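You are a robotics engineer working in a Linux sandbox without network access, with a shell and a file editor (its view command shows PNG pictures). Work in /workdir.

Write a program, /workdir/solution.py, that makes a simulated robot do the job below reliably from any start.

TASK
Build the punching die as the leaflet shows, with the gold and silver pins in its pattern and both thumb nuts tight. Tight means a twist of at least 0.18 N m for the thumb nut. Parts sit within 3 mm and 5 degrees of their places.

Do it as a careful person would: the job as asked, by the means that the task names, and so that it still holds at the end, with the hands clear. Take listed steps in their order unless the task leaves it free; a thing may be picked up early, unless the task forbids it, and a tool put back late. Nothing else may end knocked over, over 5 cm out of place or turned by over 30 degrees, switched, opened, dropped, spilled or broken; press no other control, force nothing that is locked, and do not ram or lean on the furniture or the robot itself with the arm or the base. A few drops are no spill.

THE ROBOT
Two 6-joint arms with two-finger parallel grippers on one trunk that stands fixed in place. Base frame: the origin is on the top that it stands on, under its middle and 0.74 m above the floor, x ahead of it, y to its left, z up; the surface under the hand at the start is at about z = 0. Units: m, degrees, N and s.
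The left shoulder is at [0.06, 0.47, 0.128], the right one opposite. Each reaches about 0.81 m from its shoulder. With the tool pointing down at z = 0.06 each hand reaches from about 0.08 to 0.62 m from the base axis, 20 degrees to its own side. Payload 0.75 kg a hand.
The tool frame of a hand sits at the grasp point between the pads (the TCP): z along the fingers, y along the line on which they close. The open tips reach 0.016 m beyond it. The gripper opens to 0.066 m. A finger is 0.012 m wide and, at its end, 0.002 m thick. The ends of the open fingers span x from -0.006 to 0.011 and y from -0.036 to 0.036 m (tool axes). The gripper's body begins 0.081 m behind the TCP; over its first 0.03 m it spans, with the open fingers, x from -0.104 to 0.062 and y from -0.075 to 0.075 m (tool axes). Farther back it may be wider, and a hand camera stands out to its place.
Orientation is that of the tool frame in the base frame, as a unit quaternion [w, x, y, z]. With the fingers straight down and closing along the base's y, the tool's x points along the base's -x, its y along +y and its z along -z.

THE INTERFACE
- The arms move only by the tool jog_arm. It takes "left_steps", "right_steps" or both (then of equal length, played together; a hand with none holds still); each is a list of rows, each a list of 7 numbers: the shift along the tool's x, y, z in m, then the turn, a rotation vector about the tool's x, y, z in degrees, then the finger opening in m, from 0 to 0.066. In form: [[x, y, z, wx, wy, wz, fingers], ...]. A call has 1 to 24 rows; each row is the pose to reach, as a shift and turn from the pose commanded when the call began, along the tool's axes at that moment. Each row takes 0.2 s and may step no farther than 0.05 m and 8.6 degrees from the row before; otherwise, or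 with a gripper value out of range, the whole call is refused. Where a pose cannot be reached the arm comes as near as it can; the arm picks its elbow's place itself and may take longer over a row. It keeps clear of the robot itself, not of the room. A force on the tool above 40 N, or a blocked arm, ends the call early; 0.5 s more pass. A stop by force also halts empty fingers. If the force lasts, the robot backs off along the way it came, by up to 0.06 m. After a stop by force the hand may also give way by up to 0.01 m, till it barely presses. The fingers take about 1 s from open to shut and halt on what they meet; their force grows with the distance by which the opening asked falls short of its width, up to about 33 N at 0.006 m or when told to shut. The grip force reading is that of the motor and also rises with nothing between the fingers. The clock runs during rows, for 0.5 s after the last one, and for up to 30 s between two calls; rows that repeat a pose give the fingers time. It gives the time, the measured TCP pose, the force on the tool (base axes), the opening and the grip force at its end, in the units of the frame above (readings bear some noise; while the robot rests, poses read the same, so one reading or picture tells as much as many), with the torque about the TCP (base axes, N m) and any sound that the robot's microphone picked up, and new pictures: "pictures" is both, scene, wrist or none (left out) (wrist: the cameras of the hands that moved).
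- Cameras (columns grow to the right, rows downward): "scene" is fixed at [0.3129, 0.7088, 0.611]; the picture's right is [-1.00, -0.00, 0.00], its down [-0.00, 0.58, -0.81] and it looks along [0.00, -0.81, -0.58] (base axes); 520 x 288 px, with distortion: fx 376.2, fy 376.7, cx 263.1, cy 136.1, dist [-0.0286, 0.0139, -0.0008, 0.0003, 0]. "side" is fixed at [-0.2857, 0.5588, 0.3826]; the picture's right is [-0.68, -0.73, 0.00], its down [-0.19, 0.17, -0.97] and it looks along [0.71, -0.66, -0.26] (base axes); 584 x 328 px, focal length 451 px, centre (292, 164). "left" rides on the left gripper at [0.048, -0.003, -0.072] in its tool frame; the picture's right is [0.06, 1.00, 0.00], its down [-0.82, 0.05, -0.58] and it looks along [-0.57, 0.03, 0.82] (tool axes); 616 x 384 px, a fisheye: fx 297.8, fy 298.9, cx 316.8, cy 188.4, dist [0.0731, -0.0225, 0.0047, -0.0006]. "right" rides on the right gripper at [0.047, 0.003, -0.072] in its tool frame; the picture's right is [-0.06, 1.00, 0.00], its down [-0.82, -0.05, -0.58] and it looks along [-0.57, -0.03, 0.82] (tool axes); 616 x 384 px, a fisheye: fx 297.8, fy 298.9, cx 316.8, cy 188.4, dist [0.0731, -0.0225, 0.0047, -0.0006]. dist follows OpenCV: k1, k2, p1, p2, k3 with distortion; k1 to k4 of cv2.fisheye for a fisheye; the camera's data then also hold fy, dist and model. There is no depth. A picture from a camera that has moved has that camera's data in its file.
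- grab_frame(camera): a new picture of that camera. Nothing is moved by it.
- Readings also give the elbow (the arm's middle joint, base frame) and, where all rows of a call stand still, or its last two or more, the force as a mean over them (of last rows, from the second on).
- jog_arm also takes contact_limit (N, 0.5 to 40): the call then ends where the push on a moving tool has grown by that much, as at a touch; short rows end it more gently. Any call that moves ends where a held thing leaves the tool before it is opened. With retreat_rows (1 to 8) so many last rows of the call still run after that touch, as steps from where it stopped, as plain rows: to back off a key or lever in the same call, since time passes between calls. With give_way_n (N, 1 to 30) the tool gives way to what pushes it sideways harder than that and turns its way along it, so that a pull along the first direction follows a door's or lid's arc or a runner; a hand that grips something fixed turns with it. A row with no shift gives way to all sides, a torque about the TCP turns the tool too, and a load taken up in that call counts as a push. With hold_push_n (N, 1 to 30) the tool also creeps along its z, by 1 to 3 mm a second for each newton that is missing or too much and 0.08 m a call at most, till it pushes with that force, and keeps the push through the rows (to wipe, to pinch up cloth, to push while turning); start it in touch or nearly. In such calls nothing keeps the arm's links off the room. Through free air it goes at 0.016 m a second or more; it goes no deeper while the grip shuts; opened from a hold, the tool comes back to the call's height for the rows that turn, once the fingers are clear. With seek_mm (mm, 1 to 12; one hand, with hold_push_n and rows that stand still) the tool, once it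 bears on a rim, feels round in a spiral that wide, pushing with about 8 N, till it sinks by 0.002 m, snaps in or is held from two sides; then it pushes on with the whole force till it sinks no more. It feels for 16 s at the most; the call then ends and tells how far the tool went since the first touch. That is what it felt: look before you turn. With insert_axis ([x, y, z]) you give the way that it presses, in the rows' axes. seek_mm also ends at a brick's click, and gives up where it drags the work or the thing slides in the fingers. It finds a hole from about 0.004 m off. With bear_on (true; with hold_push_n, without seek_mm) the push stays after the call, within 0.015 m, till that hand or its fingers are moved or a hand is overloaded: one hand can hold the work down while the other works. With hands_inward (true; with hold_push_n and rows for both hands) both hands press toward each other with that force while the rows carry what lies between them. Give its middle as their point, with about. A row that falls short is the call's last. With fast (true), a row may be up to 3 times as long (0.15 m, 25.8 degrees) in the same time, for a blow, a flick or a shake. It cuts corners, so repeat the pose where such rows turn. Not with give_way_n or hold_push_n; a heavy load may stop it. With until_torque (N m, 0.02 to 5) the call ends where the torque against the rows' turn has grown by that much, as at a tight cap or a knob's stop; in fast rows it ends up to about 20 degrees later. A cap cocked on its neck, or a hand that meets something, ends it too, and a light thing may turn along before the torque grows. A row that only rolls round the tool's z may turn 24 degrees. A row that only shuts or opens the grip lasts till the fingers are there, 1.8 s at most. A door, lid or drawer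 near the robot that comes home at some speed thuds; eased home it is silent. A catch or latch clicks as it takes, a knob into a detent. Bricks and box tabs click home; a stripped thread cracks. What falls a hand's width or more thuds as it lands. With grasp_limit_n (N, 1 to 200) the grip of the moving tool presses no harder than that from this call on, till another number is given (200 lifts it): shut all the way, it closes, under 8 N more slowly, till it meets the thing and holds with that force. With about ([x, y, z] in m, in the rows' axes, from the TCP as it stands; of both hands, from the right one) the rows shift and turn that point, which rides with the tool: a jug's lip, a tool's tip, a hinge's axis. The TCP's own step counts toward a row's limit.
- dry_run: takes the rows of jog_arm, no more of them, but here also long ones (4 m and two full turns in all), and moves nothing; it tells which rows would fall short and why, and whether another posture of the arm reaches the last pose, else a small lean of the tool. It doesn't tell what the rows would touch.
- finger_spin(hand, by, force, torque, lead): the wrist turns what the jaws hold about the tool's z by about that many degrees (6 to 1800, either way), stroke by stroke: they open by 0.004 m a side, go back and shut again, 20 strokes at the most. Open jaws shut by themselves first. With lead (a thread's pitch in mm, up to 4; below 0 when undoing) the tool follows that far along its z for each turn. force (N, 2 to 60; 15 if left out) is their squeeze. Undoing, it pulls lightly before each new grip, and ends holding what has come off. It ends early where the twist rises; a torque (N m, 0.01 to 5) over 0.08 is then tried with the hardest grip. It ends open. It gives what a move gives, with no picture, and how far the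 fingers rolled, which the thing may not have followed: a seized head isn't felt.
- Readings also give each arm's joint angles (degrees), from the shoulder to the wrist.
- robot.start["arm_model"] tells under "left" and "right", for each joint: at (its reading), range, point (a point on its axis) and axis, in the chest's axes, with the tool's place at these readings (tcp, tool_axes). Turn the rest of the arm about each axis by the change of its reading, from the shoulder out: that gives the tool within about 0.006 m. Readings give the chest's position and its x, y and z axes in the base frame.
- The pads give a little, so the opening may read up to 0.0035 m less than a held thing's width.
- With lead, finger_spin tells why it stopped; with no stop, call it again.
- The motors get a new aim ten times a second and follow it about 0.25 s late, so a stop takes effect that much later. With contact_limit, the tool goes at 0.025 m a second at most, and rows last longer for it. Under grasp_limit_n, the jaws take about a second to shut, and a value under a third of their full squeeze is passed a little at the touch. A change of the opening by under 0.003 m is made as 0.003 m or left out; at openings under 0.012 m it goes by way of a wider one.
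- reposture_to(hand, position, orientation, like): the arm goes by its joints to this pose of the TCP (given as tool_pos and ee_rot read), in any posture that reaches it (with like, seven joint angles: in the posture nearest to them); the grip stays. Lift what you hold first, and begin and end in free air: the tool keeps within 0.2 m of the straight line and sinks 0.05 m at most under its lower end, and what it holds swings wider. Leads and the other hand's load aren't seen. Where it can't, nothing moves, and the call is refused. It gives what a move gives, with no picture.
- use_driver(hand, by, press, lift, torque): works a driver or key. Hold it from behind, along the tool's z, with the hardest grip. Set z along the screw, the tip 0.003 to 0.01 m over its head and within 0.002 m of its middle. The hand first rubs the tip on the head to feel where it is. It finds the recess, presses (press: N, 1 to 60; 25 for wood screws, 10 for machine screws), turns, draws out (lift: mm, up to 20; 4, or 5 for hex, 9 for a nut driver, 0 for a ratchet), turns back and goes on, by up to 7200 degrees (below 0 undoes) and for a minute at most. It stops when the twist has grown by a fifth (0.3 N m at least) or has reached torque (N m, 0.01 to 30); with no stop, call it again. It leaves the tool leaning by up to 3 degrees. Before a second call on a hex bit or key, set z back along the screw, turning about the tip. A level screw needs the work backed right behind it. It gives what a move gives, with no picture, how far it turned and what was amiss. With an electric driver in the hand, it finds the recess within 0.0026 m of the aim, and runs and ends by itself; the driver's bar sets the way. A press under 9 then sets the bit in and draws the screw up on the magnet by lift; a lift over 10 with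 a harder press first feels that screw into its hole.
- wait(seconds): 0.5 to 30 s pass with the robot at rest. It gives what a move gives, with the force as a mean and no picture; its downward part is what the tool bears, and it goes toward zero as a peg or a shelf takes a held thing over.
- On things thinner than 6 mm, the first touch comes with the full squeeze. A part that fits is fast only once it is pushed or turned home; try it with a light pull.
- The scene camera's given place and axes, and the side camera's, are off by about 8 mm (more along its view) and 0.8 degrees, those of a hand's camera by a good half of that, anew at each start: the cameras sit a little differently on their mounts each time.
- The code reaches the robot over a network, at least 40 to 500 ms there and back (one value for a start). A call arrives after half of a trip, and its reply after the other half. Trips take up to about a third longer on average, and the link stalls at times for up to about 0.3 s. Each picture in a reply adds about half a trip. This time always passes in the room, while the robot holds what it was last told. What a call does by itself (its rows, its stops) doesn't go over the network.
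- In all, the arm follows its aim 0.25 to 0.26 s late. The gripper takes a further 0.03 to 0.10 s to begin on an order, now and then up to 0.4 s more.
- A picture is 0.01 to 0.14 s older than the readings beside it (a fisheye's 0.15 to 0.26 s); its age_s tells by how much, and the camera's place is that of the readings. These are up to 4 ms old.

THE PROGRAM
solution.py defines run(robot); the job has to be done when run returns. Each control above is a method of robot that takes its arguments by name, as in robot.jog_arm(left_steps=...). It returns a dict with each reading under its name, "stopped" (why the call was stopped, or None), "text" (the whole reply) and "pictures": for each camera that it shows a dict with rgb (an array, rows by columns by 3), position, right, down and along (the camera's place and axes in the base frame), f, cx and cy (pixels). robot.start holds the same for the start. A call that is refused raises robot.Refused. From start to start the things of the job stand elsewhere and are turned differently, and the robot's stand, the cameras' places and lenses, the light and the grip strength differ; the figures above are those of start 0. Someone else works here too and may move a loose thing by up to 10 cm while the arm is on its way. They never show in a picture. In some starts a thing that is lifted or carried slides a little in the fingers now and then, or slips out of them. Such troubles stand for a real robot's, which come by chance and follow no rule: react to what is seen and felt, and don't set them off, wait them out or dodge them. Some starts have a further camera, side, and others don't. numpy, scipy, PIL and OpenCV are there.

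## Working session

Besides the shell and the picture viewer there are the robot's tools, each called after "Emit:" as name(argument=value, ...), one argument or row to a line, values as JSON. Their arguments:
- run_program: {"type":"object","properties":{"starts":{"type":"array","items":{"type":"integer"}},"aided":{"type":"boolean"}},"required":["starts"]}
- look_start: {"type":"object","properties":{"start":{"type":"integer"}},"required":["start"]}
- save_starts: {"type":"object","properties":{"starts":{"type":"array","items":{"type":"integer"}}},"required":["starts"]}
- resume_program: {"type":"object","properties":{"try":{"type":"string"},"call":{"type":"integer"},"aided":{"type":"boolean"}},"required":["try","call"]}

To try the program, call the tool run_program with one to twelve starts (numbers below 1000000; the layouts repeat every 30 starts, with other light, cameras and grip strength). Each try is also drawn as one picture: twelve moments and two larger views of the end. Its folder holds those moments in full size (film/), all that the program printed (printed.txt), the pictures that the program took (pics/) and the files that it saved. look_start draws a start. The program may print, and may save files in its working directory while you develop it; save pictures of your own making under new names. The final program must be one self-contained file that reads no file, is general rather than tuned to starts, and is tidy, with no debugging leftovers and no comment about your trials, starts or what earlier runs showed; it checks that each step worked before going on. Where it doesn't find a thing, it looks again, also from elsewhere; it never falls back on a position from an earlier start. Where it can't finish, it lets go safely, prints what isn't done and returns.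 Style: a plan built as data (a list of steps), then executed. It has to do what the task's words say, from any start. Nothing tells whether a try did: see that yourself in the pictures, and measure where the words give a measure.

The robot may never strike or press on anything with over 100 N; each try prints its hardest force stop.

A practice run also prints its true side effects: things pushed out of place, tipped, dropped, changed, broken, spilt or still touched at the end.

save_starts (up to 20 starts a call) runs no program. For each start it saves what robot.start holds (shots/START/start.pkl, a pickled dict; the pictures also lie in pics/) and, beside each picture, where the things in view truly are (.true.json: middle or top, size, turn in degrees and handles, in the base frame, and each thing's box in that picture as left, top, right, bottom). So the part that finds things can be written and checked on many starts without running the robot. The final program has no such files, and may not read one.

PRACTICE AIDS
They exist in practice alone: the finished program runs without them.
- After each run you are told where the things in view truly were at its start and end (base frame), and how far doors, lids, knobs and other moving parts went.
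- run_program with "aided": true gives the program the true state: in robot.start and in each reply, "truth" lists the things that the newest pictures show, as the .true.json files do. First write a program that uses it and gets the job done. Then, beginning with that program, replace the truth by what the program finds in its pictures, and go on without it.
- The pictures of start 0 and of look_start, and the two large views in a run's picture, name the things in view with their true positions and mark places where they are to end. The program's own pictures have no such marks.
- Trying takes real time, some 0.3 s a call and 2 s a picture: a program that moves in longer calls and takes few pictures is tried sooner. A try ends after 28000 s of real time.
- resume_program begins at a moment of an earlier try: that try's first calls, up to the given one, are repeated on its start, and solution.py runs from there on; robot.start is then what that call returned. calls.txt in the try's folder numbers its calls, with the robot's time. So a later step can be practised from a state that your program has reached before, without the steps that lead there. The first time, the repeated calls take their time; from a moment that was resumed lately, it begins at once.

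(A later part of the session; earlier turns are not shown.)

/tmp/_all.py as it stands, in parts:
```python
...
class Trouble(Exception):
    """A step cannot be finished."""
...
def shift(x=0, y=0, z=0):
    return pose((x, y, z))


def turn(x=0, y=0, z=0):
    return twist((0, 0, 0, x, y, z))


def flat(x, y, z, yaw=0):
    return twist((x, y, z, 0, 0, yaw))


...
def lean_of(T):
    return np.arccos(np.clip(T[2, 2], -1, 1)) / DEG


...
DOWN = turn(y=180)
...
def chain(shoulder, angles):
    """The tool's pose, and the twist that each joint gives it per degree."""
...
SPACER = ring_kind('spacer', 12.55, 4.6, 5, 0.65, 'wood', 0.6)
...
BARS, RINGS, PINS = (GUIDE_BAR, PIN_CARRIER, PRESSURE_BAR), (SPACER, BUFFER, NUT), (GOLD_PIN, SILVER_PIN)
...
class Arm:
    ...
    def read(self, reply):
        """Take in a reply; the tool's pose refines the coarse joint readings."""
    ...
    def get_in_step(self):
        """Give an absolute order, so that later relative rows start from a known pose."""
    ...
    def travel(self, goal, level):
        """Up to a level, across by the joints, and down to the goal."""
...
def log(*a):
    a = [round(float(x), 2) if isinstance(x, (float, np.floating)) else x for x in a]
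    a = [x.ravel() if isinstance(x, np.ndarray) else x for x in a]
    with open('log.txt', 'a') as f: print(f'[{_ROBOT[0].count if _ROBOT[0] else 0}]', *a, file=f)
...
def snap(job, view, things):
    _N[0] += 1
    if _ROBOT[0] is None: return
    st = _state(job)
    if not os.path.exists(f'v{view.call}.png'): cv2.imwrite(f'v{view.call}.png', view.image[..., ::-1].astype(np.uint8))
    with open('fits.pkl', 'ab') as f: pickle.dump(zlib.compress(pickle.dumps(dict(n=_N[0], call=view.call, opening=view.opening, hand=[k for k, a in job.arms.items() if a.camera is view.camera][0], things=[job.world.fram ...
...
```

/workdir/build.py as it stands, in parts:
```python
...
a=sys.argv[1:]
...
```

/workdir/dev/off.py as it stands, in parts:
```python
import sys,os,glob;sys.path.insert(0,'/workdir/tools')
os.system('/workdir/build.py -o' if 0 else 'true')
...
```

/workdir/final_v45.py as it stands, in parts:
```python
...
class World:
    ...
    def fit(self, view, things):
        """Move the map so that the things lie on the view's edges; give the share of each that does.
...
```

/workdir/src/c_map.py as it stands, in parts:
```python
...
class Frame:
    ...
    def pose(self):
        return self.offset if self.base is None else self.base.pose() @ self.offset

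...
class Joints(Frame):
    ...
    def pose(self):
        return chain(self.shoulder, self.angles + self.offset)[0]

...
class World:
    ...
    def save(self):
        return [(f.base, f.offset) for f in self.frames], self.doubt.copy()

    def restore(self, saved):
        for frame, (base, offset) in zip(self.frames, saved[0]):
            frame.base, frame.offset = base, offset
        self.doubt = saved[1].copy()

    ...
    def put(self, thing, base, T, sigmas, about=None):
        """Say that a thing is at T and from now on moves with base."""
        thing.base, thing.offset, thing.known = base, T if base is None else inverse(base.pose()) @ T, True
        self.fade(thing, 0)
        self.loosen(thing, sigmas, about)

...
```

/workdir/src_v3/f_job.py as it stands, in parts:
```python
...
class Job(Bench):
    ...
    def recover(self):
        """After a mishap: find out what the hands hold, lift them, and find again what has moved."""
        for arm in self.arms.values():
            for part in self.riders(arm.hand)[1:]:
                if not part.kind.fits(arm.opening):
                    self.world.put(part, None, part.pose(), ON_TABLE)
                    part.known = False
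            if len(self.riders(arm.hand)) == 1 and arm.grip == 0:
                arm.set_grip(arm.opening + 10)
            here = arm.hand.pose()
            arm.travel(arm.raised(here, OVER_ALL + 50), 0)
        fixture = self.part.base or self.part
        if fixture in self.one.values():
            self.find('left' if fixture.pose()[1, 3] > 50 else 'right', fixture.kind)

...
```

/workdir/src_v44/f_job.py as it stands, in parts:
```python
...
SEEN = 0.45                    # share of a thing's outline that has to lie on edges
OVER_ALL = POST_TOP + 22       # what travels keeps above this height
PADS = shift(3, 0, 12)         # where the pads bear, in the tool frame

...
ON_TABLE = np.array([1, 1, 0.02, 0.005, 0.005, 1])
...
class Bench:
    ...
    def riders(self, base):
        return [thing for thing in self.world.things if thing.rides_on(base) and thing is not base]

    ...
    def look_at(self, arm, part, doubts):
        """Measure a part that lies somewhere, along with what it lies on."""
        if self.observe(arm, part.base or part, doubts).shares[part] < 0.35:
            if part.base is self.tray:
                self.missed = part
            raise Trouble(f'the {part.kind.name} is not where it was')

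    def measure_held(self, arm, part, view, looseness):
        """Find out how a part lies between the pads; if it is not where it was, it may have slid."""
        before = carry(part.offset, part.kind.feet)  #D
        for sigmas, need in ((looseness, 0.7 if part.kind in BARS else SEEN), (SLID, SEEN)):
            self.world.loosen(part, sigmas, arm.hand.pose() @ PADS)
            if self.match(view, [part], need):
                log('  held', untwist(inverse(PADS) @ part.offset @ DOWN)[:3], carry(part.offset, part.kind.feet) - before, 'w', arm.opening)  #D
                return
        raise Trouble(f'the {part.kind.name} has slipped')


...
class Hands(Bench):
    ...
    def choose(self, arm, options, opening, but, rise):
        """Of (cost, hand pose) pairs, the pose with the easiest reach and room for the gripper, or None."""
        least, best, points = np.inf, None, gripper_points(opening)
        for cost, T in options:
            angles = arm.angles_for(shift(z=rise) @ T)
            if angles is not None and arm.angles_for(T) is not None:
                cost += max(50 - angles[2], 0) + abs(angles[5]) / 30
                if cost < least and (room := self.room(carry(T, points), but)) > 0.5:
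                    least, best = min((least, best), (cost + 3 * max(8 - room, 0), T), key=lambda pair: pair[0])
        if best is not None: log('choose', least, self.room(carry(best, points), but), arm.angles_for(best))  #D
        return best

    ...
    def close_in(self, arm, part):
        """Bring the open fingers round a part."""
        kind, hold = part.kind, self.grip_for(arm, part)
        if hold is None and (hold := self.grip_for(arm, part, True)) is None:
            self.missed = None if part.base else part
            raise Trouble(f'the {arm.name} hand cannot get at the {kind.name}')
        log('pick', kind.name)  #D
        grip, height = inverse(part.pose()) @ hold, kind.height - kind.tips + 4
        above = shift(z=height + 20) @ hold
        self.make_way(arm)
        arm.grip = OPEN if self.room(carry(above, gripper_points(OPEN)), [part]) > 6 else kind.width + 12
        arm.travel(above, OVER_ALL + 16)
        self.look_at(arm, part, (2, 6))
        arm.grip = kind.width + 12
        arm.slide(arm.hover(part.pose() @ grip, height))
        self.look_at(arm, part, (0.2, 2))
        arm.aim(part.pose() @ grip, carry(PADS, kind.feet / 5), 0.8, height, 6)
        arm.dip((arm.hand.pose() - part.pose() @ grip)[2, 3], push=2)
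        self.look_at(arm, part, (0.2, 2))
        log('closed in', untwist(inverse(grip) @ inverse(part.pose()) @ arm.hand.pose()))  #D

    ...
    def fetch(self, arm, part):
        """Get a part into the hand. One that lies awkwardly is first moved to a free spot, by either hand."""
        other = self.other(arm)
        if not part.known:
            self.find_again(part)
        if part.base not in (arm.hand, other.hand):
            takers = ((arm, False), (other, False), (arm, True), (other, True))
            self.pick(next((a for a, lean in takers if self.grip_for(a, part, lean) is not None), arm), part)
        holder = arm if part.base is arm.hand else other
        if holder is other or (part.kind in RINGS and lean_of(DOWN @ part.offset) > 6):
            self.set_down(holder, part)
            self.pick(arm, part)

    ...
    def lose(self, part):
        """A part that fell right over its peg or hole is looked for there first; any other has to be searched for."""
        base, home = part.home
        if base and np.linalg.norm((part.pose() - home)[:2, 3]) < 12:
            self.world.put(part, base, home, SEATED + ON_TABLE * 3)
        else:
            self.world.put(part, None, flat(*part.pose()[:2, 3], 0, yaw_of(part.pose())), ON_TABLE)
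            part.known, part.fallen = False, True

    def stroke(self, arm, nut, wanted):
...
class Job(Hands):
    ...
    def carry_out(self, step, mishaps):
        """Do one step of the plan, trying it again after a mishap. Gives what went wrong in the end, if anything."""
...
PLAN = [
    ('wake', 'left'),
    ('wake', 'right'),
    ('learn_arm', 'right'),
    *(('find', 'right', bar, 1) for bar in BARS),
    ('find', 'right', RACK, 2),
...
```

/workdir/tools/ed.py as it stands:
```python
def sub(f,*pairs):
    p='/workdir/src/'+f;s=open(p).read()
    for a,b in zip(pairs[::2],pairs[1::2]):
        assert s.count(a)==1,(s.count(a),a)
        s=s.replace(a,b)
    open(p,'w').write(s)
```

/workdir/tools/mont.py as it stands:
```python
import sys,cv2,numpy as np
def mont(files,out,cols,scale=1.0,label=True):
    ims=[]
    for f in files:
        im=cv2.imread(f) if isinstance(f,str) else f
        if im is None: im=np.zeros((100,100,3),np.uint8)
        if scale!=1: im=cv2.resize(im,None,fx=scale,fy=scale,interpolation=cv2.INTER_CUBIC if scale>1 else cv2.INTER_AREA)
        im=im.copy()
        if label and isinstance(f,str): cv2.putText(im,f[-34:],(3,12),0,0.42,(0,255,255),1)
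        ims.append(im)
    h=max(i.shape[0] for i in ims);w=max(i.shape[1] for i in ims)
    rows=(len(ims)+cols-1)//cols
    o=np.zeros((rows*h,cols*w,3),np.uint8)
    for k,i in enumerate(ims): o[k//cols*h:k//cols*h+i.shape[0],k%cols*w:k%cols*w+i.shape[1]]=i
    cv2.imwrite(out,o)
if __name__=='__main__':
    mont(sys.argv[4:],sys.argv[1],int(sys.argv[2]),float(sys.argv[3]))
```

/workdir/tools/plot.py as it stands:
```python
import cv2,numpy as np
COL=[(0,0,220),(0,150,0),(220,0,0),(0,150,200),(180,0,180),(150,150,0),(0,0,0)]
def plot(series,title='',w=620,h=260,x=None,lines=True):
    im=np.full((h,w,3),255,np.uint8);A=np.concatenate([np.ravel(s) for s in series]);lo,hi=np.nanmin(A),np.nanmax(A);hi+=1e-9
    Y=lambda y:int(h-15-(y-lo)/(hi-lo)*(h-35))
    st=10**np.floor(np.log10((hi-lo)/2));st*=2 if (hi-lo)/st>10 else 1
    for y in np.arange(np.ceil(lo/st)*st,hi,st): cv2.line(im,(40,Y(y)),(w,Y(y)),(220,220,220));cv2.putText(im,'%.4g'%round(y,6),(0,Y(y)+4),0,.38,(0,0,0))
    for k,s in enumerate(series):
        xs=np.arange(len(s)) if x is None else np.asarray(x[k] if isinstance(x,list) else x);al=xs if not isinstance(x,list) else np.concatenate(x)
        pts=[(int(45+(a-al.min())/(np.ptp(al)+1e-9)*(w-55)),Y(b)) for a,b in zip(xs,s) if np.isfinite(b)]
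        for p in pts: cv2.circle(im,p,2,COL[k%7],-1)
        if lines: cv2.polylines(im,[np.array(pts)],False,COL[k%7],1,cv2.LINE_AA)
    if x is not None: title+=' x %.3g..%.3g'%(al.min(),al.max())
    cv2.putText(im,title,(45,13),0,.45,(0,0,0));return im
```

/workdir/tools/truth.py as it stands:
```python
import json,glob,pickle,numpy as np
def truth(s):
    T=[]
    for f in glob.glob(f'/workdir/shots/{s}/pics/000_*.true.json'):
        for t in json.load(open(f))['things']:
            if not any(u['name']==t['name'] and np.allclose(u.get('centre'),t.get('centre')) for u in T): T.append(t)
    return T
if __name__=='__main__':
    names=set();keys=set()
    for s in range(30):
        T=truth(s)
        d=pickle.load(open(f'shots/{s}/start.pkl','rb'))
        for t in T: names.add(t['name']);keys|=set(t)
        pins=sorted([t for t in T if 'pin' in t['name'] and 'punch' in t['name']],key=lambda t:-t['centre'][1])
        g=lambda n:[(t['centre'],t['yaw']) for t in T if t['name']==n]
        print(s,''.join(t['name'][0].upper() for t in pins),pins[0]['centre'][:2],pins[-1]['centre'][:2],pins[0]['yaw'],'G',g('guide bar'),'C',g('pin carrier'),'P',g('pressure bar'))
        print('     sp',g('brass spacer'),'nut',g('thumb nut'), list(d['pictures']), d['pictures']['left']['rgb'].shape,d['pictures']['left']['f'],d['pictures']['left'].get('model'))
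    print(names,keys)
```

View /workdir/v/m1.png

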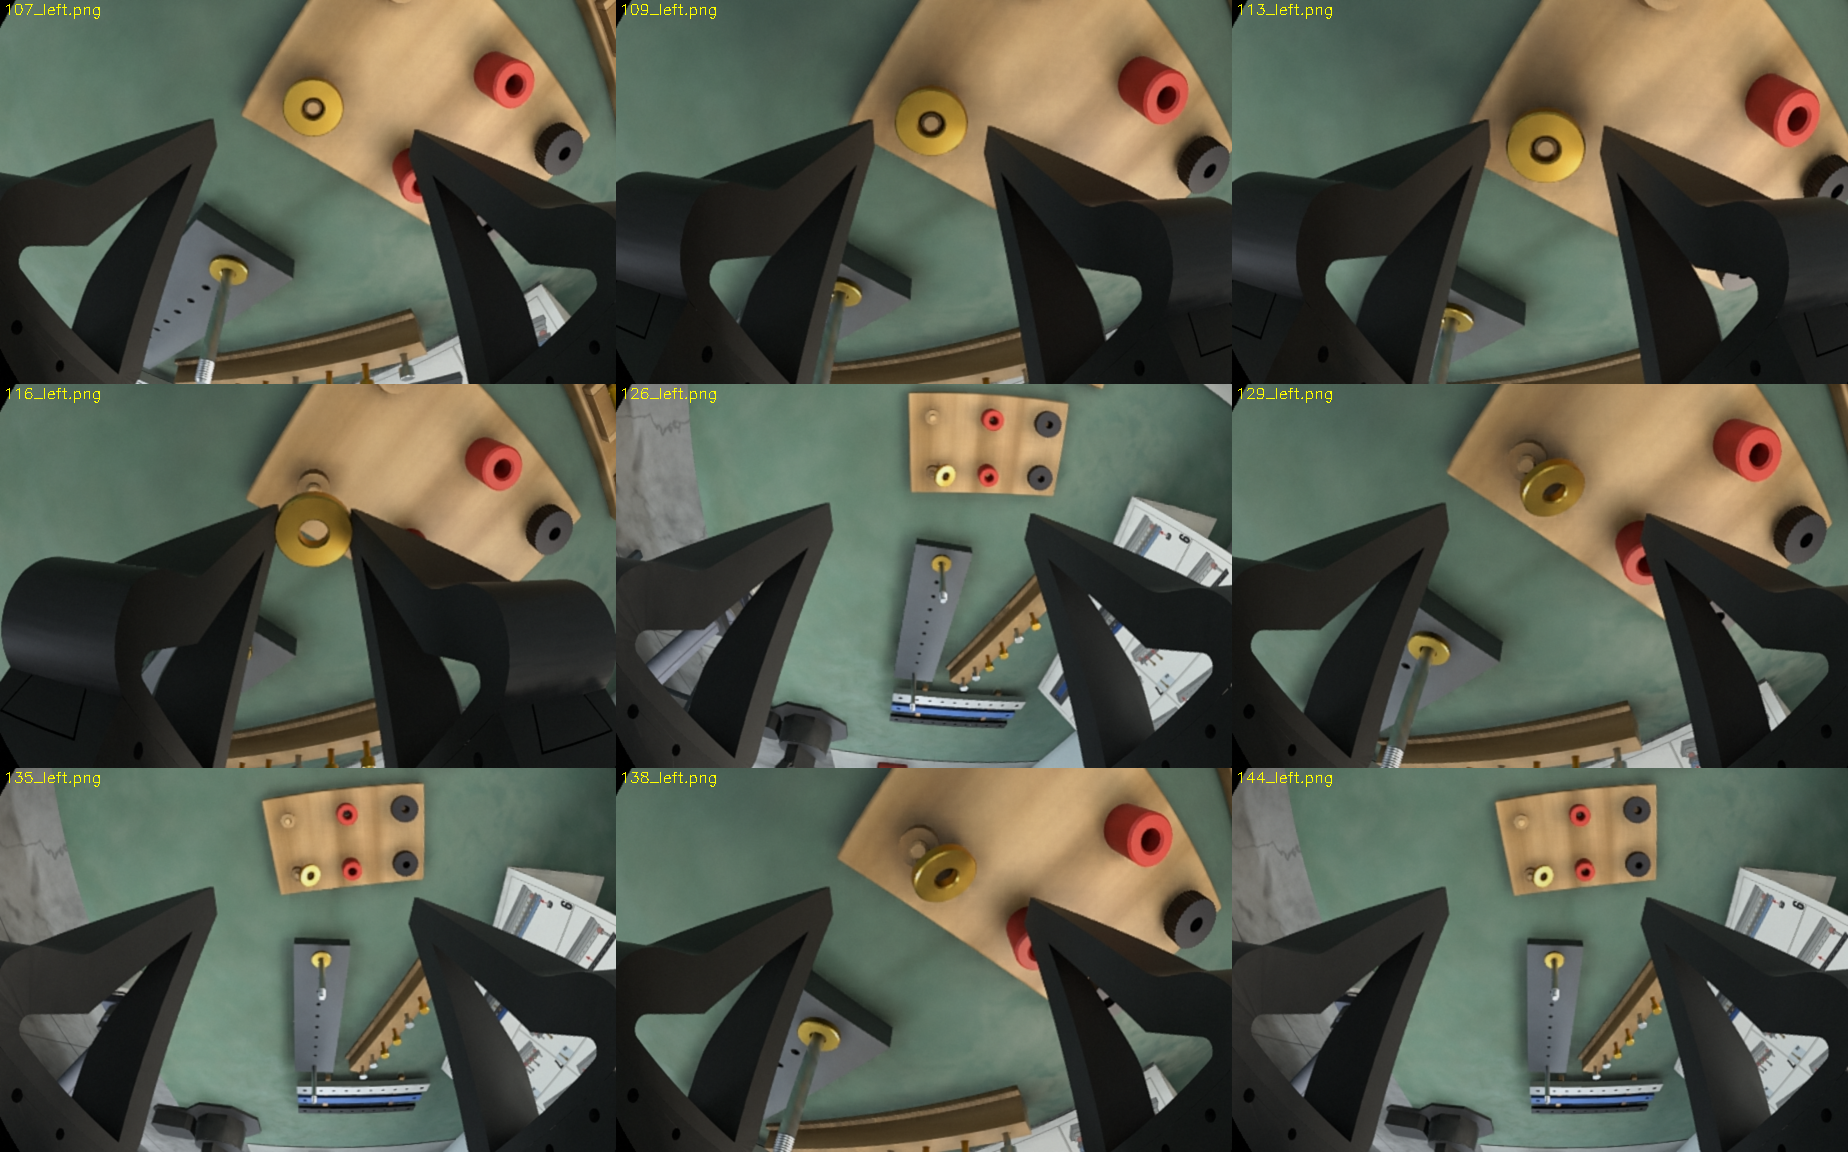

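```bash
cd /workdir && for d in runs/03[0-6]_start*; do if [ -f $d/log.txt ]; then t=$(grep -h "TROUBLE\|found again" $d/log.txt | cut -c1-110 | head -5 | tr '\n' '|'); [ -n "$t" ] && echo "$(basename $d): $t"; fi; done | cut -c1-420
```

```text
031_start104: [200] TROUBLE the buffer is not where it was|[206] found again buffer [234.8   74.    -0.     0.     0.   -90.02]|
031_start105: [80] TROUBLE the left arm stopped early (stopped in row 22 (left hand): the held thing left the tool; the comm|[90] found again spacer [214.27   0.77  -0.    -0.     0.    89.75]|
031_start107: [205] TROUBLE the buffer is not where it was|[211] found again buffer [149.    65.71  -0.    -0.     0.   -90.29]|[932] TROUBLE the left arm stopped early (stopped in row 2 (left hand): the held thing left the tool; the comm|
031_start108: [385] TROUBLE the right arm stopped early (stopped in row 19 (right hand): the held thing left the tool; the c|[395] found again gold pin [ 297.45 -111.92   18.     -0.      0.     88.74]|[395] TROUBLE the right hand cannot get at the gold pin|[401] found again gold pin [298.84  15.88  18.    -0.     0.    92.08]|[401] TROUBLE the right hand cannot get at the gold pin|
031_start109: [639] TROUBLE the thumb nut is not where it was|[647] found again thumb nut [204.39  64.72   0.    -0.     0.   -90.06]|
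031_start9: [657] TROUBLE the right arm stopped early (stopped in row 7 (right hand): the held thing left the tool; the co|[668] found again thumb nut [197.66  -2.04  -0.     0.    -0.    89.89]|
032_start108: [385] TROUBLE the right arm stopped early (stopped in row 19 (right hand): the held thing left the tool; the c|[393] found again gold pin [230.46 -63.14   0.     0.    -0.     0.24]|
033_start112: [95] TROUBLE the spacer is not where it was|[101] found again spacer [211.3   96.93   0.     0.     0.     0.3 ]|[655] TROUBLE the left arm stopped early (stopped in row 7 (left hand): the held thing left the tool; the comm|
033_start113: [135] TROUBLE the right arm stopped early (stopped in row 6 (right hand): the held thing left the tool; the co|[143] found again guide bar [ 307.27 -251.84   11.11   -0.24   -0.13    3.38]|[949] TROUBLE the thumb nut is not where it was|[957] TROUBLE the thumb nut is not where it was|[965] TROUBLE the thumb nut is not where it was|
033_start115: [88] TROUBLE the spacer is not where it was|[96] found again spacer [234.02  63.29   0.    -0.     0.     0.01]|
033_start117: [195] TROUBLE the buffer is not where it was|[203] found again buffer [230.17  86.04  -0.    -0.    -0.     0.05]|
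033_start118: [469] TROUBLE the left arm stopped early (stopped in row 20 (left hand): the held thing left the tool; the com|[477] found again silver pin [227.68  38.73   0.    -0.    -0.     0.12]|
033_start119: [857] TROUBLE the thumb nut is not where it was|[865] TROUBLE the thumb nut is not where it was|[873] TROUBLE the thumb nut is not where it was|[881] TROUBLE the thumb nut is not where it was|[889] TROUBLE the thumb nut is not where it was|
033_start123: [85] TROUBLE the spacer is not where it was|[91] found again spacer [199.67  85.95  -0.    -0.     0.     0.18]|[584] TROUBLE the right arm stopped early (stopped in row 9 (right hand): the held thing left the tool; the co|[592] found again pressure bar [ 358.23 -273.87   11.72   -0.19   -0.45  173.46]|
033_start124: [538] TROUBLE the pressure bar has slipped|[550] found again pressure bar [229.58   8.16  13.81   0.71   0.79  74.59]|[560] TROUBLE the fingers missed the pressure bar|[576] TROUBLE the fingers missed the pressure bar|[592] TROUBLE the fingers missed the pressure bar|
035_start137: [193] TROUBLE the guide bar jams on the posts|[248] TROUBLE the guide bar jams on the posts|[311] TROUBLE the guide bar jams on the posts|[368] TROUBLE the guide bar jams on the posts|[437] TROUBLE the guide bar jams on the posts|
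035_start140: [559] TROUBLE the pressure bar has slipped|
035_start141: [617] TROUBLE the left arm stopped early (stopped in row 24 (left hand): the held thing left the tool; the com|[626] found again thumb nut [212.55  -3.35  -0.    -0.     0.     0.02]|[637] TROUBLE the right arm stopped early (stopped in row 6 (right hand): the held thing left the tool; the co|[645] found again thumb nut [212.28  -2.67  -0.    -0.     0.    -0.09]|
035_start142: [192] TROUBLE the guide bar jams on the posts|[262] TROUBLE the guide bar jams on the posts|[329] TROUBLE the guide bar jams on the posts|[388] TROUBLE the guide bar jams on the posts|[448] TROUBLE the guide bar jams on the posts|
035_start143: [49] TROUBLE the fingers missed the spacer|[64] TROUBLE the fingers missed the spacer|[77] TROUBLE the fingers missed the spacer|[91] TROUBLE the fingers missed the spacer|[107] TROUBLE the fingers missed the spacer|
036_start137: [99] TROUBLE the spacer is not where it was|[108] found again spacer [232.61  57.71   0.    -0.     0.     0.04]|
036_start142: [619] TROUBLE the right arm stopped early (stopped in row 7 (right hand): the held thing left the tool; the co|[627] found again pressure bar [ 348.19 -317.16   10.96   -0.11   -1.08  160.8 ]|
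036_start143: [655] TROUBLE the right arm stopped early (stopped in row 7 (right hand): the held thing left the tool; the co|[663] found again thumb nut [205.98  -1.39  -0.     0.     0.    -0.13]|
036_start146: [247] TROUBLE the buffer is not where it was|[256] found again buffer [202.01  86.43  -0.     0.    -0.    -0.05]|
036_start149: [143] TROUBLE the right arm stopped early (stopped in row 7 (right hand): the held thing left the tool; the co|[151] found again guide bar [ 358.2  -253.37   11.61    0.02   -0.08   18.73]|[844] TROUBLE SVD did not converge|
036_start154: [605] TROUBLE the thumb nut is not where it was|[614] found again thumb nut [149.69 -55.01  -0.     0.    -0.    -0.08]|
```

```bash
cd /workdir
./build.py upto 12 && cat tools/ed.py tools/ctx.sh
```

```text
def sub(f,*pairs):
    p='/workdir/src/'+f;s=open(p).read()
    for a,b in zip(pairs[::2],pairs[1::2]):
        assert s.count(a)==1,(s.count(a),a)
        s=s.replace(a,b)
    open(p,'w').write(s)
#!/bin/bash
# ctx.sh RUN START FROMCALL TOCALL
d=$(ls -d /workdir/runs/$(printf %03d $1)_start$2)
awk -v a=$3 -v b=$4 '{n=substr($1,2)+0; if($1 ~ /^\[[0-9]+\]$/ && n>=a && n<=b) print}' $d/log.txt | grep -v "   step" | { [ -n "$5" ] && cat || grep -v '   aim'; } | tr -s ' ' | sed -e "s/; the commanded pose is now the measured one//g" -e "s/TEXT jog_arm.*/TEXT/" -e 's/\.\([0-9][0-9]\)[0-9]\+/.\1/g' | cut -c1-${W:-190}
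```

Emit:
run_program(
  starts=[205],
)

```text
start 205: the program ran to its end; ended at 294 s after 131 calls; force stops 0; side effects: none; picture: runs/038_start205/film.png
truly, at the start (base frame, m): guide bar middle [0.403, -0.223, 0.019], turned 1.0 degrees; pin carrier middle [0.404, -0.331, 0.016], turned 1.0 degrees; pressure bar middle [0.403, -0.278, 0.016], turned 1.0 degrees; long punch pin middle [0.454, 0.075, 0.032], turned -109.0 degrees; short punch pin middle [0.466, 0.109, 0.03], turned -109.0 degrees; long punch pin middle [0.442, 0.041, 0.032], turned -109.0 degrees; short punch pin middle [0.43, 0.007, 0.03], turned -109.0 degrees; short punch pin middle [0.394, -0.094, 0.03], turned -109.0 degrees; long punch pin middle [0.418, -0.026, 0.032], turned -109.0 degrees; short punch pin middle [0.382, -0.128, 0.03], turned -109.0 degrees; long punch pin middle [0.406, -0.06, 0.032], turned -109.0 degrees; brass spacer middle [0.254, 0.267, 0.021], turned -80.0 degrees; urethane buffer middle [0.313, 0.278, 0.02], turned -80.0 degrees; brass spacer middle [0.265, 0.208, 0.021], turned -80.0 degrees; urethane buffer middle [0.324, 0.219, 0.02], turned -80.0 degrees; thumb nut middle [0.372, 0.288, 0.017], turned 100.0 degrees
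truly, at the end (base frame, m): guide bar middle [0.403, -0.223, 0.019], turned 1.0 degrees; pin carrier middle [0.404, -0.331, 0.016], turned 1.0 degrees; pressure bar middle [0.403, -0.278, 0.016], turned 1.0 degrees; long punch pin middle [0.454, 0.075, 0.032], turned -109.0 degrees; short punch pin middle [0.466, 0.109, 0.03], turned -109.0 degrees; long punch pin middle [0.442, 0.041, 0.032], turned -109.0 degrees; short punch pin middle [0.43, 0.007, 0.03], turned -109.0 degrees; short punch pin middle [0.394, -0.094, 0.03], turned -109.0 degrees; long punch pin middle [0.418, -0.026, 0.032], turned -109.0 degrees; short punch pin middle [0.382, -0.128, 0.03], turned -109.0 degrees; long punch pin middle [0.406, -0.06, 0.032], turned -109.0 degrees; brass spacer middle [0.297, 0.097, 0.021], turned -97.0 degrees; urethane buffer middle [0.313, 0.278, 0.02], turned -80.0 degrees; brass spacer middle [0.297, -0.147, 0.021], turned -135.0 degrees; urethane buffer middle [0.323, 0.219, 0.02], turned -80.0 degrees; thumb nut middle [0.372, 0.289, 0.017], turned 100.0 degrees
all steps done 131 293.8
```

```bash
cd /workdir && tools/ctx.sh 38 205 76 131
```

```text
[76] fit#45 die:0.91 spacer:0.75 prior 1.6 n 335
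[76] mounted 0.75 [-0.03 0.13 -0.75 -0. 0. -0. ]
[76] STEP 11 mount spacer right die -121.9 92 18 t 190.4 real 230.89 11:47:44
[76] choose 0.16 21.14 [-53.69 7.44 120.8 2.6 50.46 -4.76]
[76] choose 0.16 21.14 [-53.69 7.44 120.8 2.6 50.46 -4.76]
[76] pick spacer
[78] fit#46 tray:0.91 spacer:0.77 buffer:0.94 buffer:0.87 thumb :0.96 prior 1.6 n 427
[80] fit#47 tray:0.86 spacer:0.76 buffer:0.95 thumb :0.92 prior 1.7 n 341
[85] dip 7.79 told 5.79 left 1.22
[86] dip 7.79 told 7.02 left 1.23
[87] dip 7.79 told 8.25 left 0.42
[88] fit#48 tray:0.89 spacer:0.83 buffer:0.95 thumb :0.94 prior 1.3 n 314
[88] closed in [-0.7 -0.12 -0.3 -0.04 0.24 0.3 ]
[89] grip 23.2
[91] fit#49 spacer:0.83 prior 1.6 n 112
[91] held [0.43 0.01 5.41] [0.84 0.02 0.64] w 23.2
[91] choose 0.07 21.04 [-73.99 35.66 78.56 2.48 63.93 2.04]
[93] fit#50 spacer:0.76 prior 0.4 n 112
[93] held [0.33 0.02 5.76] [-0.09 0.01 0.35] w 23.2
[94] dip 8.55 told 6.55 left 1.07
[95] dip 8.55 told 7.62 left 0.54
[95] down [209.74 1.49 -0.89 0.2 -0.1 -15.18]
[97] choose 0.08 8.98 [72.77 35.82 77.99 -2.3 68.05 -2.3 ]
[97] pick spacer
[102] fit#51 spacer:0.77 prior 0.3 n 110
[104] fit#52 spacer:0.81 prior 0.3 n 112
[110] dip 6.8 told 4.8 left 0.73
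[111] dip 6.8 told 5.8 left 0.43
[112] fit#53 spacer:0.80 prior 0.6 n 112
[112] closed in [-0.31 -0.08 -0.39 0.2 0.07 -0.32]
[113] grip 23.0
[115] fit#54 spacer:0.79 prior 1.0 n 112
[115] held [ 0.28 -0.08 4.94] [ 0.69 -0.09 -0.14] w 23.0
[115] choose 0.23 38.59 [ 53.69 19.41 102.17 -1.88 60.83 6.75]
[115] thread spacer
[117] fit#55 die:0.88 prior 0.7 n 127
[117] fit#56 spacer:0.80 prior 0.3 n 112
[117] held [ 0.34 -0.02 4.96] [0.06 0.06 0.02] w 23.0
[119] fit#57 die:0.93 prior 0.6 n 145
[122] dip 10.6 told 8.6 left 4.12
[123] dip 10.6 told 11.6 left -0.14
[124] fit#58 spacer:0.75 prior 0.2 n 107
[124] held [ 0.32 -0.03 4.96] [-0.02 -0.01 -0.01] w 23.0
[124] dipped 0 [-0.01 -0.43 -7.36]
[126] dip 3.68 told 1.68 left 3.27
[127] dip 3.68 told 4.96 left 0.95
[128] dip 3.68 told 5.96 left 0.45
[128] seated 0.45
[131] fit#59 die:0.95 spacer:0.78 prior 2.0 n 305
[131] mounted 0.78 [-0.3 -0.05 -2.32 0. -0. 0. ]
[131] MAP die [299.46 -21.87 90.59]
[131] MAP tray [314.61 252.8 11.28]
[131] MAP rack [425.32 -5.76 71.38]
[131] MAP guide bar [ 407.68 -221. 1.5 ]
[131] MAP pin carrier [ 410.44 -330.28 1.36]
[131] MAP pressure bar [ 409.27 -277.08 1.59]
```

```bash
cd /workdir && python3 - <<'EOF'
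import sys;sys.path.insert(0,'/workdir/tools')
from ed import sub
sub('f_job.py',
'''    def measure_held(self, arm, part, view, looseness):
''','''    def leans(self, arm, ring):
        """Whether a fallen ring has come to lean on something; the map gets the slope that suits a close view."""
        view, kind, results = arm.view(), ring.kind, []
        top, before = ring.pose() @ shift(z=kind.height), self.world.save()
        for slope, way in ((0, 0), *((22, way) for way in range(0, 360, 45))):
            T = top @ flat(0, 0, slope / 6, way) @ turn(y=slope) @ shift(z=-kind.height)
            self.world.put(ring, None, T, ON_TABLE * 4 + np.multiply((0, 0, 3, 8, 8, 0), slope > 0), top)
            snap(self, view, [ring])  #D
            share = self.world.fit(view, [ring])[0]
            log('lean', _N[0], slope, way, share, ring.pose()[:3, 3], ring.pose()[:3, 2], lean_of(ring.pose()))  #D
            if not slope or lean_of(ring.pose()) > ASKEW:
                results.append((share - 0.08 * (slope > 0), self.world.save()))
            self.world.restore(before)
        share, result = max(results, key=lambda pair: pair[0])
        if share < SEEN:
            self.missed = ring
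            raise Trouble(f'the {kind.name} is not where it was')
        self.world.restore(result)
        ring.fallen = False
        return lean_of(ring.pose()) > ASKEW

    def measure_held(self, arm, part, view, looseness):
''',
'''PADS = shift(3, 0, 12) ''','''ASKEW = 6                      # a ring that leans more than this does not go onto a post
PADS = shift(3, 0, 12) ''',
'''        arm.travel(above, OVER_ALL + 16)
        self.look_at(arm, part, (2, 6))
''','''        arm.travel(above, OVER_ALL + 16)
        if part.fallen and kind in RINGS and not part.base and self.leans(arm, part):
            return self.close_in(arm, part)
        self.look_at(arm, part, (2, 6))
''',
'''        if holder is other or (part.kind in RINGS and lean_of(DOWN @ part.offset) > 6):
''','''        if holder is other or (part.kind in RINGS and max(map(lean_of, (DOWN @ part.offset, part.home[1]))) > ASKEW):
''',
'''                cost += max(50 - angles[2], 0) + abs(angles[5]) / 30
''','''                cost += max(50 - angles[2], 0) + abs(angles[5]) / 30 + 200 * abs(T[2, 1])
''',
'''        """Of (cost, hand pose) pairs, the pose with the easiest reach and room for the gripper, or None."""
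''','''        """Of (cost, hand pose) pairs, the pose with level jaws, easy reach and room for the gripper, or None."""
''',
'''        base, home = part.home
        if base and''','''        (base, home), part.fallen = part.home, True
        if base and''',
'''            part.known, part.fallen = False, True
''','''            part.known = False
''')
EOF
cat > exp/lean.py <<'EOF'

def experiment(job, robot):
    for arm in job.arms.values():
        arm.read(robot.start); arm.told = arm.joints.angles.copy(); arm.grip = arm.opening; arm.get_in_step(); arm.last_look = None
    part, = [t for t in job.riders(job.tray) if t.kind is SPACER]
    part.home = (None, part.pose()); job.lose(part)
    print(job.carry_out(PLAN[11], (Trouble, robot.Refused)), robot.count)
EOF
./build.py exp 38/205 46 exp/lean.py
```

```text
resume 038_start205 call 78
```

Emit:
resume_program(
  try="037_start205",
  call=100,
)

```text
start 205: the program ran to its end; ended at 337 s after 52 calls; force stops 0; side effects: none; picture: runs/039_start205/film.png
truly, at the start (base frame, m): guide bar middle [0.403, -0.223, 0.019], turned 1.0 degrees; pin carrier middle [0.404, -0.331, 0.016], turned 1.0 degrees; pressure bar middle [0.403, -0.278, 0.016], turned 1.0 degrees; long punch pin middle [0.454, 0.075, 0.032], turned -109.0 degrees; short punch pin middle [0.466, 0.109, 0.03], turned -109.0 degrees; long punch pin middle [0.442, 0.041, 0.032], turned -109.0 degrees; short punch pin middle [0.43, 0.007, 0.03], turned -109.0 degrees; short punch pin middle [0.394, -0.094, 0.03], turned -109.0 degrees; long punch pin middle [0.418, -0.026, 0.032], turned -109.0 degrees; short punch pin middle [0.382, -0.128, 0.03], turned -109.0 degrees; long punch pin middle [0.406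, -0.06, 0.032], turned -109.0 degrees; brass spacer middle [0.254, 0.267, 0.021], turned -80.0 degrees; urethane buffer middle [0.313, 0.278, 0.02], turned -80.0 degrees; brass spacer middle [0.265, 0.208, 0.021], turned -80.0 degrees; urethane buffer middle [0.324, 0.219, 0.02], turned -80.0 degrees; thumb nut middle [0.372, 0.288, 0.017], turned 100.0 degrees
truly, at the end (base frame, m): guide bar middle [0.403, -0.223, 0.019], turned 1.0 degrees; pin carrier middle [0.404, -0.331, 0.016], turned 1.0 degrees; pressure bar middle [0.403, -0.278, 0.016], turned 1.0 degrees; long punch pin middle [0.454, 0.075, 0.032], turned -109.0 degrees; short punch pin middle [0.466, 0.109, 0.03], turned -109.0 degrees; long punch pin middle [0.442, 0.041, 0.032], turned -109.0 degrees; short punch pin middle [0.43, 0.007, 0.03], turned -109.0 degrees; short punch pin middle [0.394, -0.094, 0.03], turned -109.0 degrees; long punch pin middle [0.418, -0.026, 0.032], turned -109.0 degrees; short punch pin middle [0.382, -0.128, 0.03], turned -109.0 degrees; long punch pin middle [0.406, -0.06, 0.032], turned -109.0 degrees; brass spacer middle [0.297, 0.097, 0.021], turned -94.0 degrees; urethane buffer middle [0.313, 0.278, 0.02], turned -80.0 degrees; brass spacer middle [0.297, -0.147, 0.021], turned 143.0 degrees; urethane buffer middle [0.324, 0.219, 0.02], turned -80.0 degrees; thumb nut middle [0.372, 0.288, 0.017], turned 100.0 degrees
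None 130
```

```bash
cd /workdir && ls -d runs/039* && tools/ctx.sh 39 205 76 112
```

```text
runs/039_start205
[82] fit#1 spacer:0.64 prior 0.3 n 113
[82] fit#2 spacer:0.64 prior 7.4 n 113
[82] fit#3 spacer:0.37 prior 2.7 n 105
[82] fit#4 spacer:0.25 prior 0.6 n 34
[82] found again spacer [274.41 206.61 10. 0. 0. 7.93]
[82] choose 22.21 0.6 [-52.5 9.98 119.17 2.31 49.4 0.23]
[82] choose 22.21 0.6 [-52.5 9.98 119.17 2.31 49.4 0.23]
[82] pick spacer
[84] lean 5 0 0 0.38 [277.11 209.34 10. ] [-0. 0. 1.] 0.0
[84] lean 6 22 0 0.89 [274.66 210.11 15.57] [0.5 0.03 0.86] 30.33
[84] lean 7 22 45 0.89 [274.9 209.81 15.3 ] [0.5 0.04 0.87] 30.09
[84] lean 8 22 90 0.46 [278.26 208.11 11.49] [0.36 0.05 0.93] 21.43
[84] lean 9 22 135 0.39 [277.67 209.06 13.77] [-0.35 0.28 0.89] 26.51
[84] lean 10 22 180 0.37 [276.31 210.84 12.66] [-0.42 -0.06 0.91] 25.12
[84] lean 11 22 225 0.0 [279.97 205.75 -0.67] [-0.05 0.2 0.98] 12.11
[84] lean 12 22 270 0.0 [278.85 206.03 0.35] [0.27 0.15 0.95] 17.7
[84] lean 13 22 315 0.9 [274.77 210.45 15.57] [0.5 0.03 0.86] 30.18
[84] choose 17.41 3.62 [-39.35 23.49 103.7 -17.45 75.72 -35.29]
[84] pick spacer
[86] fit#14 spacer:0.73 prior 0.5 n 113
[88] fit#15 spacer:0.79 prior 0.8 n 112
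[90] dip 7.17 told 5.17 left 3.37
[91] dip 7.17 told 8.54 left -1.19
[92] fit#16 spacer:0.81 prior 0.8 n 112
[92] closed in [-0.94 -0. 1.29 -0.33 -0.14 0.28]
[93] grip 23.8
[95] fit#17 spacer:0.75 prior 0.3 n 112
[95] held [0.91 0.02 3.3 ] [-0.14 0.04 0.08] w 23.8
[95] choose 1.59 19.9 [-74.02 35.83 78.74 2.74 63.74 1.69]
[98] fit#18 spacer:0.82 prior 0.2 n 112
[98] held [ 0.84 -0.01 3.35] [-0.07 -0.03 0.05] w 23.8
[99] dip 8.46 told 6.46 left 2.98
[100] dip 8.46 told 9.44 left 0.62
[100] down [ 209.08 2.75 -0.81 0.38 0.34 -119.8 ]
[102] choose 0.41 16.01 [72.82 36.12 77.46 -2.33 68.29 12.29]
[102] pick spacer
[107] fit#19 spacer:0.68 prior 0.5 n 111
[109] fit#20 spacer:0.78 prior 1.0 n 112
[111] dip 8.23 told 6.23 left 0.56
[112] fit#21 spacer:0.80 prior 0.3 n 112
[112] closed in [-0.82 -0.22 -0.51 -0.39 0.11 0.11]
```

```bash
cd /workdir && cat > /tmp/slips.py <<'EOF'
exec(open('/workdir/dev/off.py').read())
import re
for d in sorted(glob.glob('/workdir/runs/0[23]*_start*')):
    if not os.path.exists(d+'/log.txt') or not os.path.exists(d+'/moves.pkl'): continue
    L=open(d+'/log.txt').read()
    for m in re.finditer(r'\[(\d+)\] TROUBLE the (\w+) arm stopped early \(stopped in row (\d+) .{0,20}held thing',L):
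        c,h,row=int(m.group(1)),m.group(2),int(m.group(3))
        M=pickle.load(open(d+'/moves.pkl','rb'))
        b=[x for x in M if x['call']<c and x['hand']==h][-1];a=[x for x in M if x['call']>c and x['hand']==h][0]
        g=[x for x in M if x['call']<c and x['hand']==h and x['grip']==0 and not x['held']][-1]
        sh=np.array((60,470*(1 if h=='left' else -1),128.))
        P=lambda q:chain(sh,q)[0][:3,3].round()
        print(os.path.basename(d),c,row,b['held'],'grip at',P(g['after']),'before',P(b['after']),'stop',P(a['before']),'since grip',round(a['t']-g['t'],1),'s',c-g['call'],'calls')
EOF
python3 /tmp/slips.py
```

```text
022_start13 772 4 ['thumb nut'] grip at [213.  -3.  16.] before [ 300. -150.  114.] stop [ 288. -149.  139.] since grip 65.1 s 37 calls
022_start2 575 3 ['thumb nut'] grip at [301. 237.  32.] before [291. 100. 121.] stop [286. 100. 143.] since grip 79.7 s 50 calls
022_start5 269 13 ['pin carrier'] grip at [ 261. -365.   29.] before [ 264. -362.   76.] stop [ 301. -258.  154.] since grip 9.3 s 3 calls
022_start5 1132 4 ['thumb nut'] grip at [505. 224.  33.] before [294.  96. 113.] stop [293.  93. 136.] since grip 32.8 s 16 calls
022_start6 248 6 [] grip at [ 340. -325.   29.] before [ 340. -325.   29.] stop [ 341. -323.   74.] since grip 4.1 s 1 calls
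022_start6 656 5 ['thumb nut'] grip at [478. 232.  29.] before [297.  92. 114.] stop [258.  88. 136.] since grip 33.9 s 19 calls
022_start9 127 6 [] grip at [ 281. -274.   31.] before [ 281. -274.   31.] stop [ 283. -273.   71.] since grip 4.5 s 1 calls
027_start1 252 7 [] grip at [ 294. -385.   24.] before [ 294. -385.   24.] stop [ 297. -384.   69.] since grip 5.8 s 1 calls
027_start1 271 7 [] grip at [ 295. -385.   21.] before [ 295. -385.   21.] stop [ 297. -384.   66.] since grip 5.9 s 1 calls
027_start1 684 6 [] grip at [348. 200.  31.] before [348. 200.  31.] stop [348. 200.  69.] since grip 3.2 s 1 calls
027_start13 134 7 [] grip at [ 376. -268.   25.] before [ 376. -268.   25.] stop [ 378. -267.   64.] since grip 6.9 s 1 calls
027_start13 663 5 [] grip at [452. 167.  31.] before [452. 167.  31.] stop [454. 165.  68.] since grip 3.3 s 1 calls
031_start105 80 22 ['spacer'] grip at [300. 224.  34.] before [300. 224.  76.] stop [209.  -9.  56.] since grip 9.3 s 3 calls
031_start107 932 2 [] grip at [300.  99. 101.] before [300.  99. 101.] stop [290.  94. 100.] since grip 6.0 s 4 calls
031_start108 385 19 ['gold pin'] grip at [441. -33.  64.] before [441. -33. 102.] stop [231. -59. 143.] since grip 10.0 s 2 calls
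031_start9 657 7 [] grip at [206.   9.  19.] before [206.   9.  19.] stop [206.   9.  58.] since grip 6.0 s 1 calls
032_start108 385 19 ['gold pin'] grip at [440. -34.  63.] before [440. -33. 100.] stop [231. -60. 143.] since grip 9.9 s 2 calls
033_start112 655 7 [] grip at [393. 231.  31.] before [393. 231.  31.] stop [395. 230.  74.] since grip 3.4 s 1 calls
033_start113 135 6 [] grip at [ 315. -248.   25.] before [ 315. -248.   25.] stop [ 317. -248.   63.] since grip 5.1 s 1 calls
033_start118 469 20 ['silver pin'] grip at [456.  82.  62.] before [457.  81. 102.] stop [231.  32. 140.] since grip 8.0 s 2 calls
033_start123 584 9 ['pressure bar'] grip at [ 360. -339.   20.] before [ 361. -339.   62.] stop [ 365. -301.  131.] since grip 9.6 s 3 calls
035_start141 617 24 ['thumb nut'] grip at [417. 216.  30.] before [417. 216.  70.] stop [211.   1.  93.] since grip 10.0 s 3 calls
035_start141 637 6 [] grip at [207.  -4.  25.] before [207.  -4.  25.] stop [207.  -4.  62.] since grip 5.6 s 1 calls
036_start142 619 7 [] grip at [ 359. -307.   23.] before [ 359. -307.   23.] stop [ 361. -308.   67.] since grip 5.7 s 1 calls
036_start143 655 7 [] grip at [210.   6.  16.] before [210.   6.  16.] stop [210.   5.  54.] since grip 6.1 s 1 calls
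036_start149 143 7 [] grip at [ 355. -249.   27.] before [ 355. -249.   27.] stop [ 356. -248.   65.] since grip 5.5 s 1 calls
```

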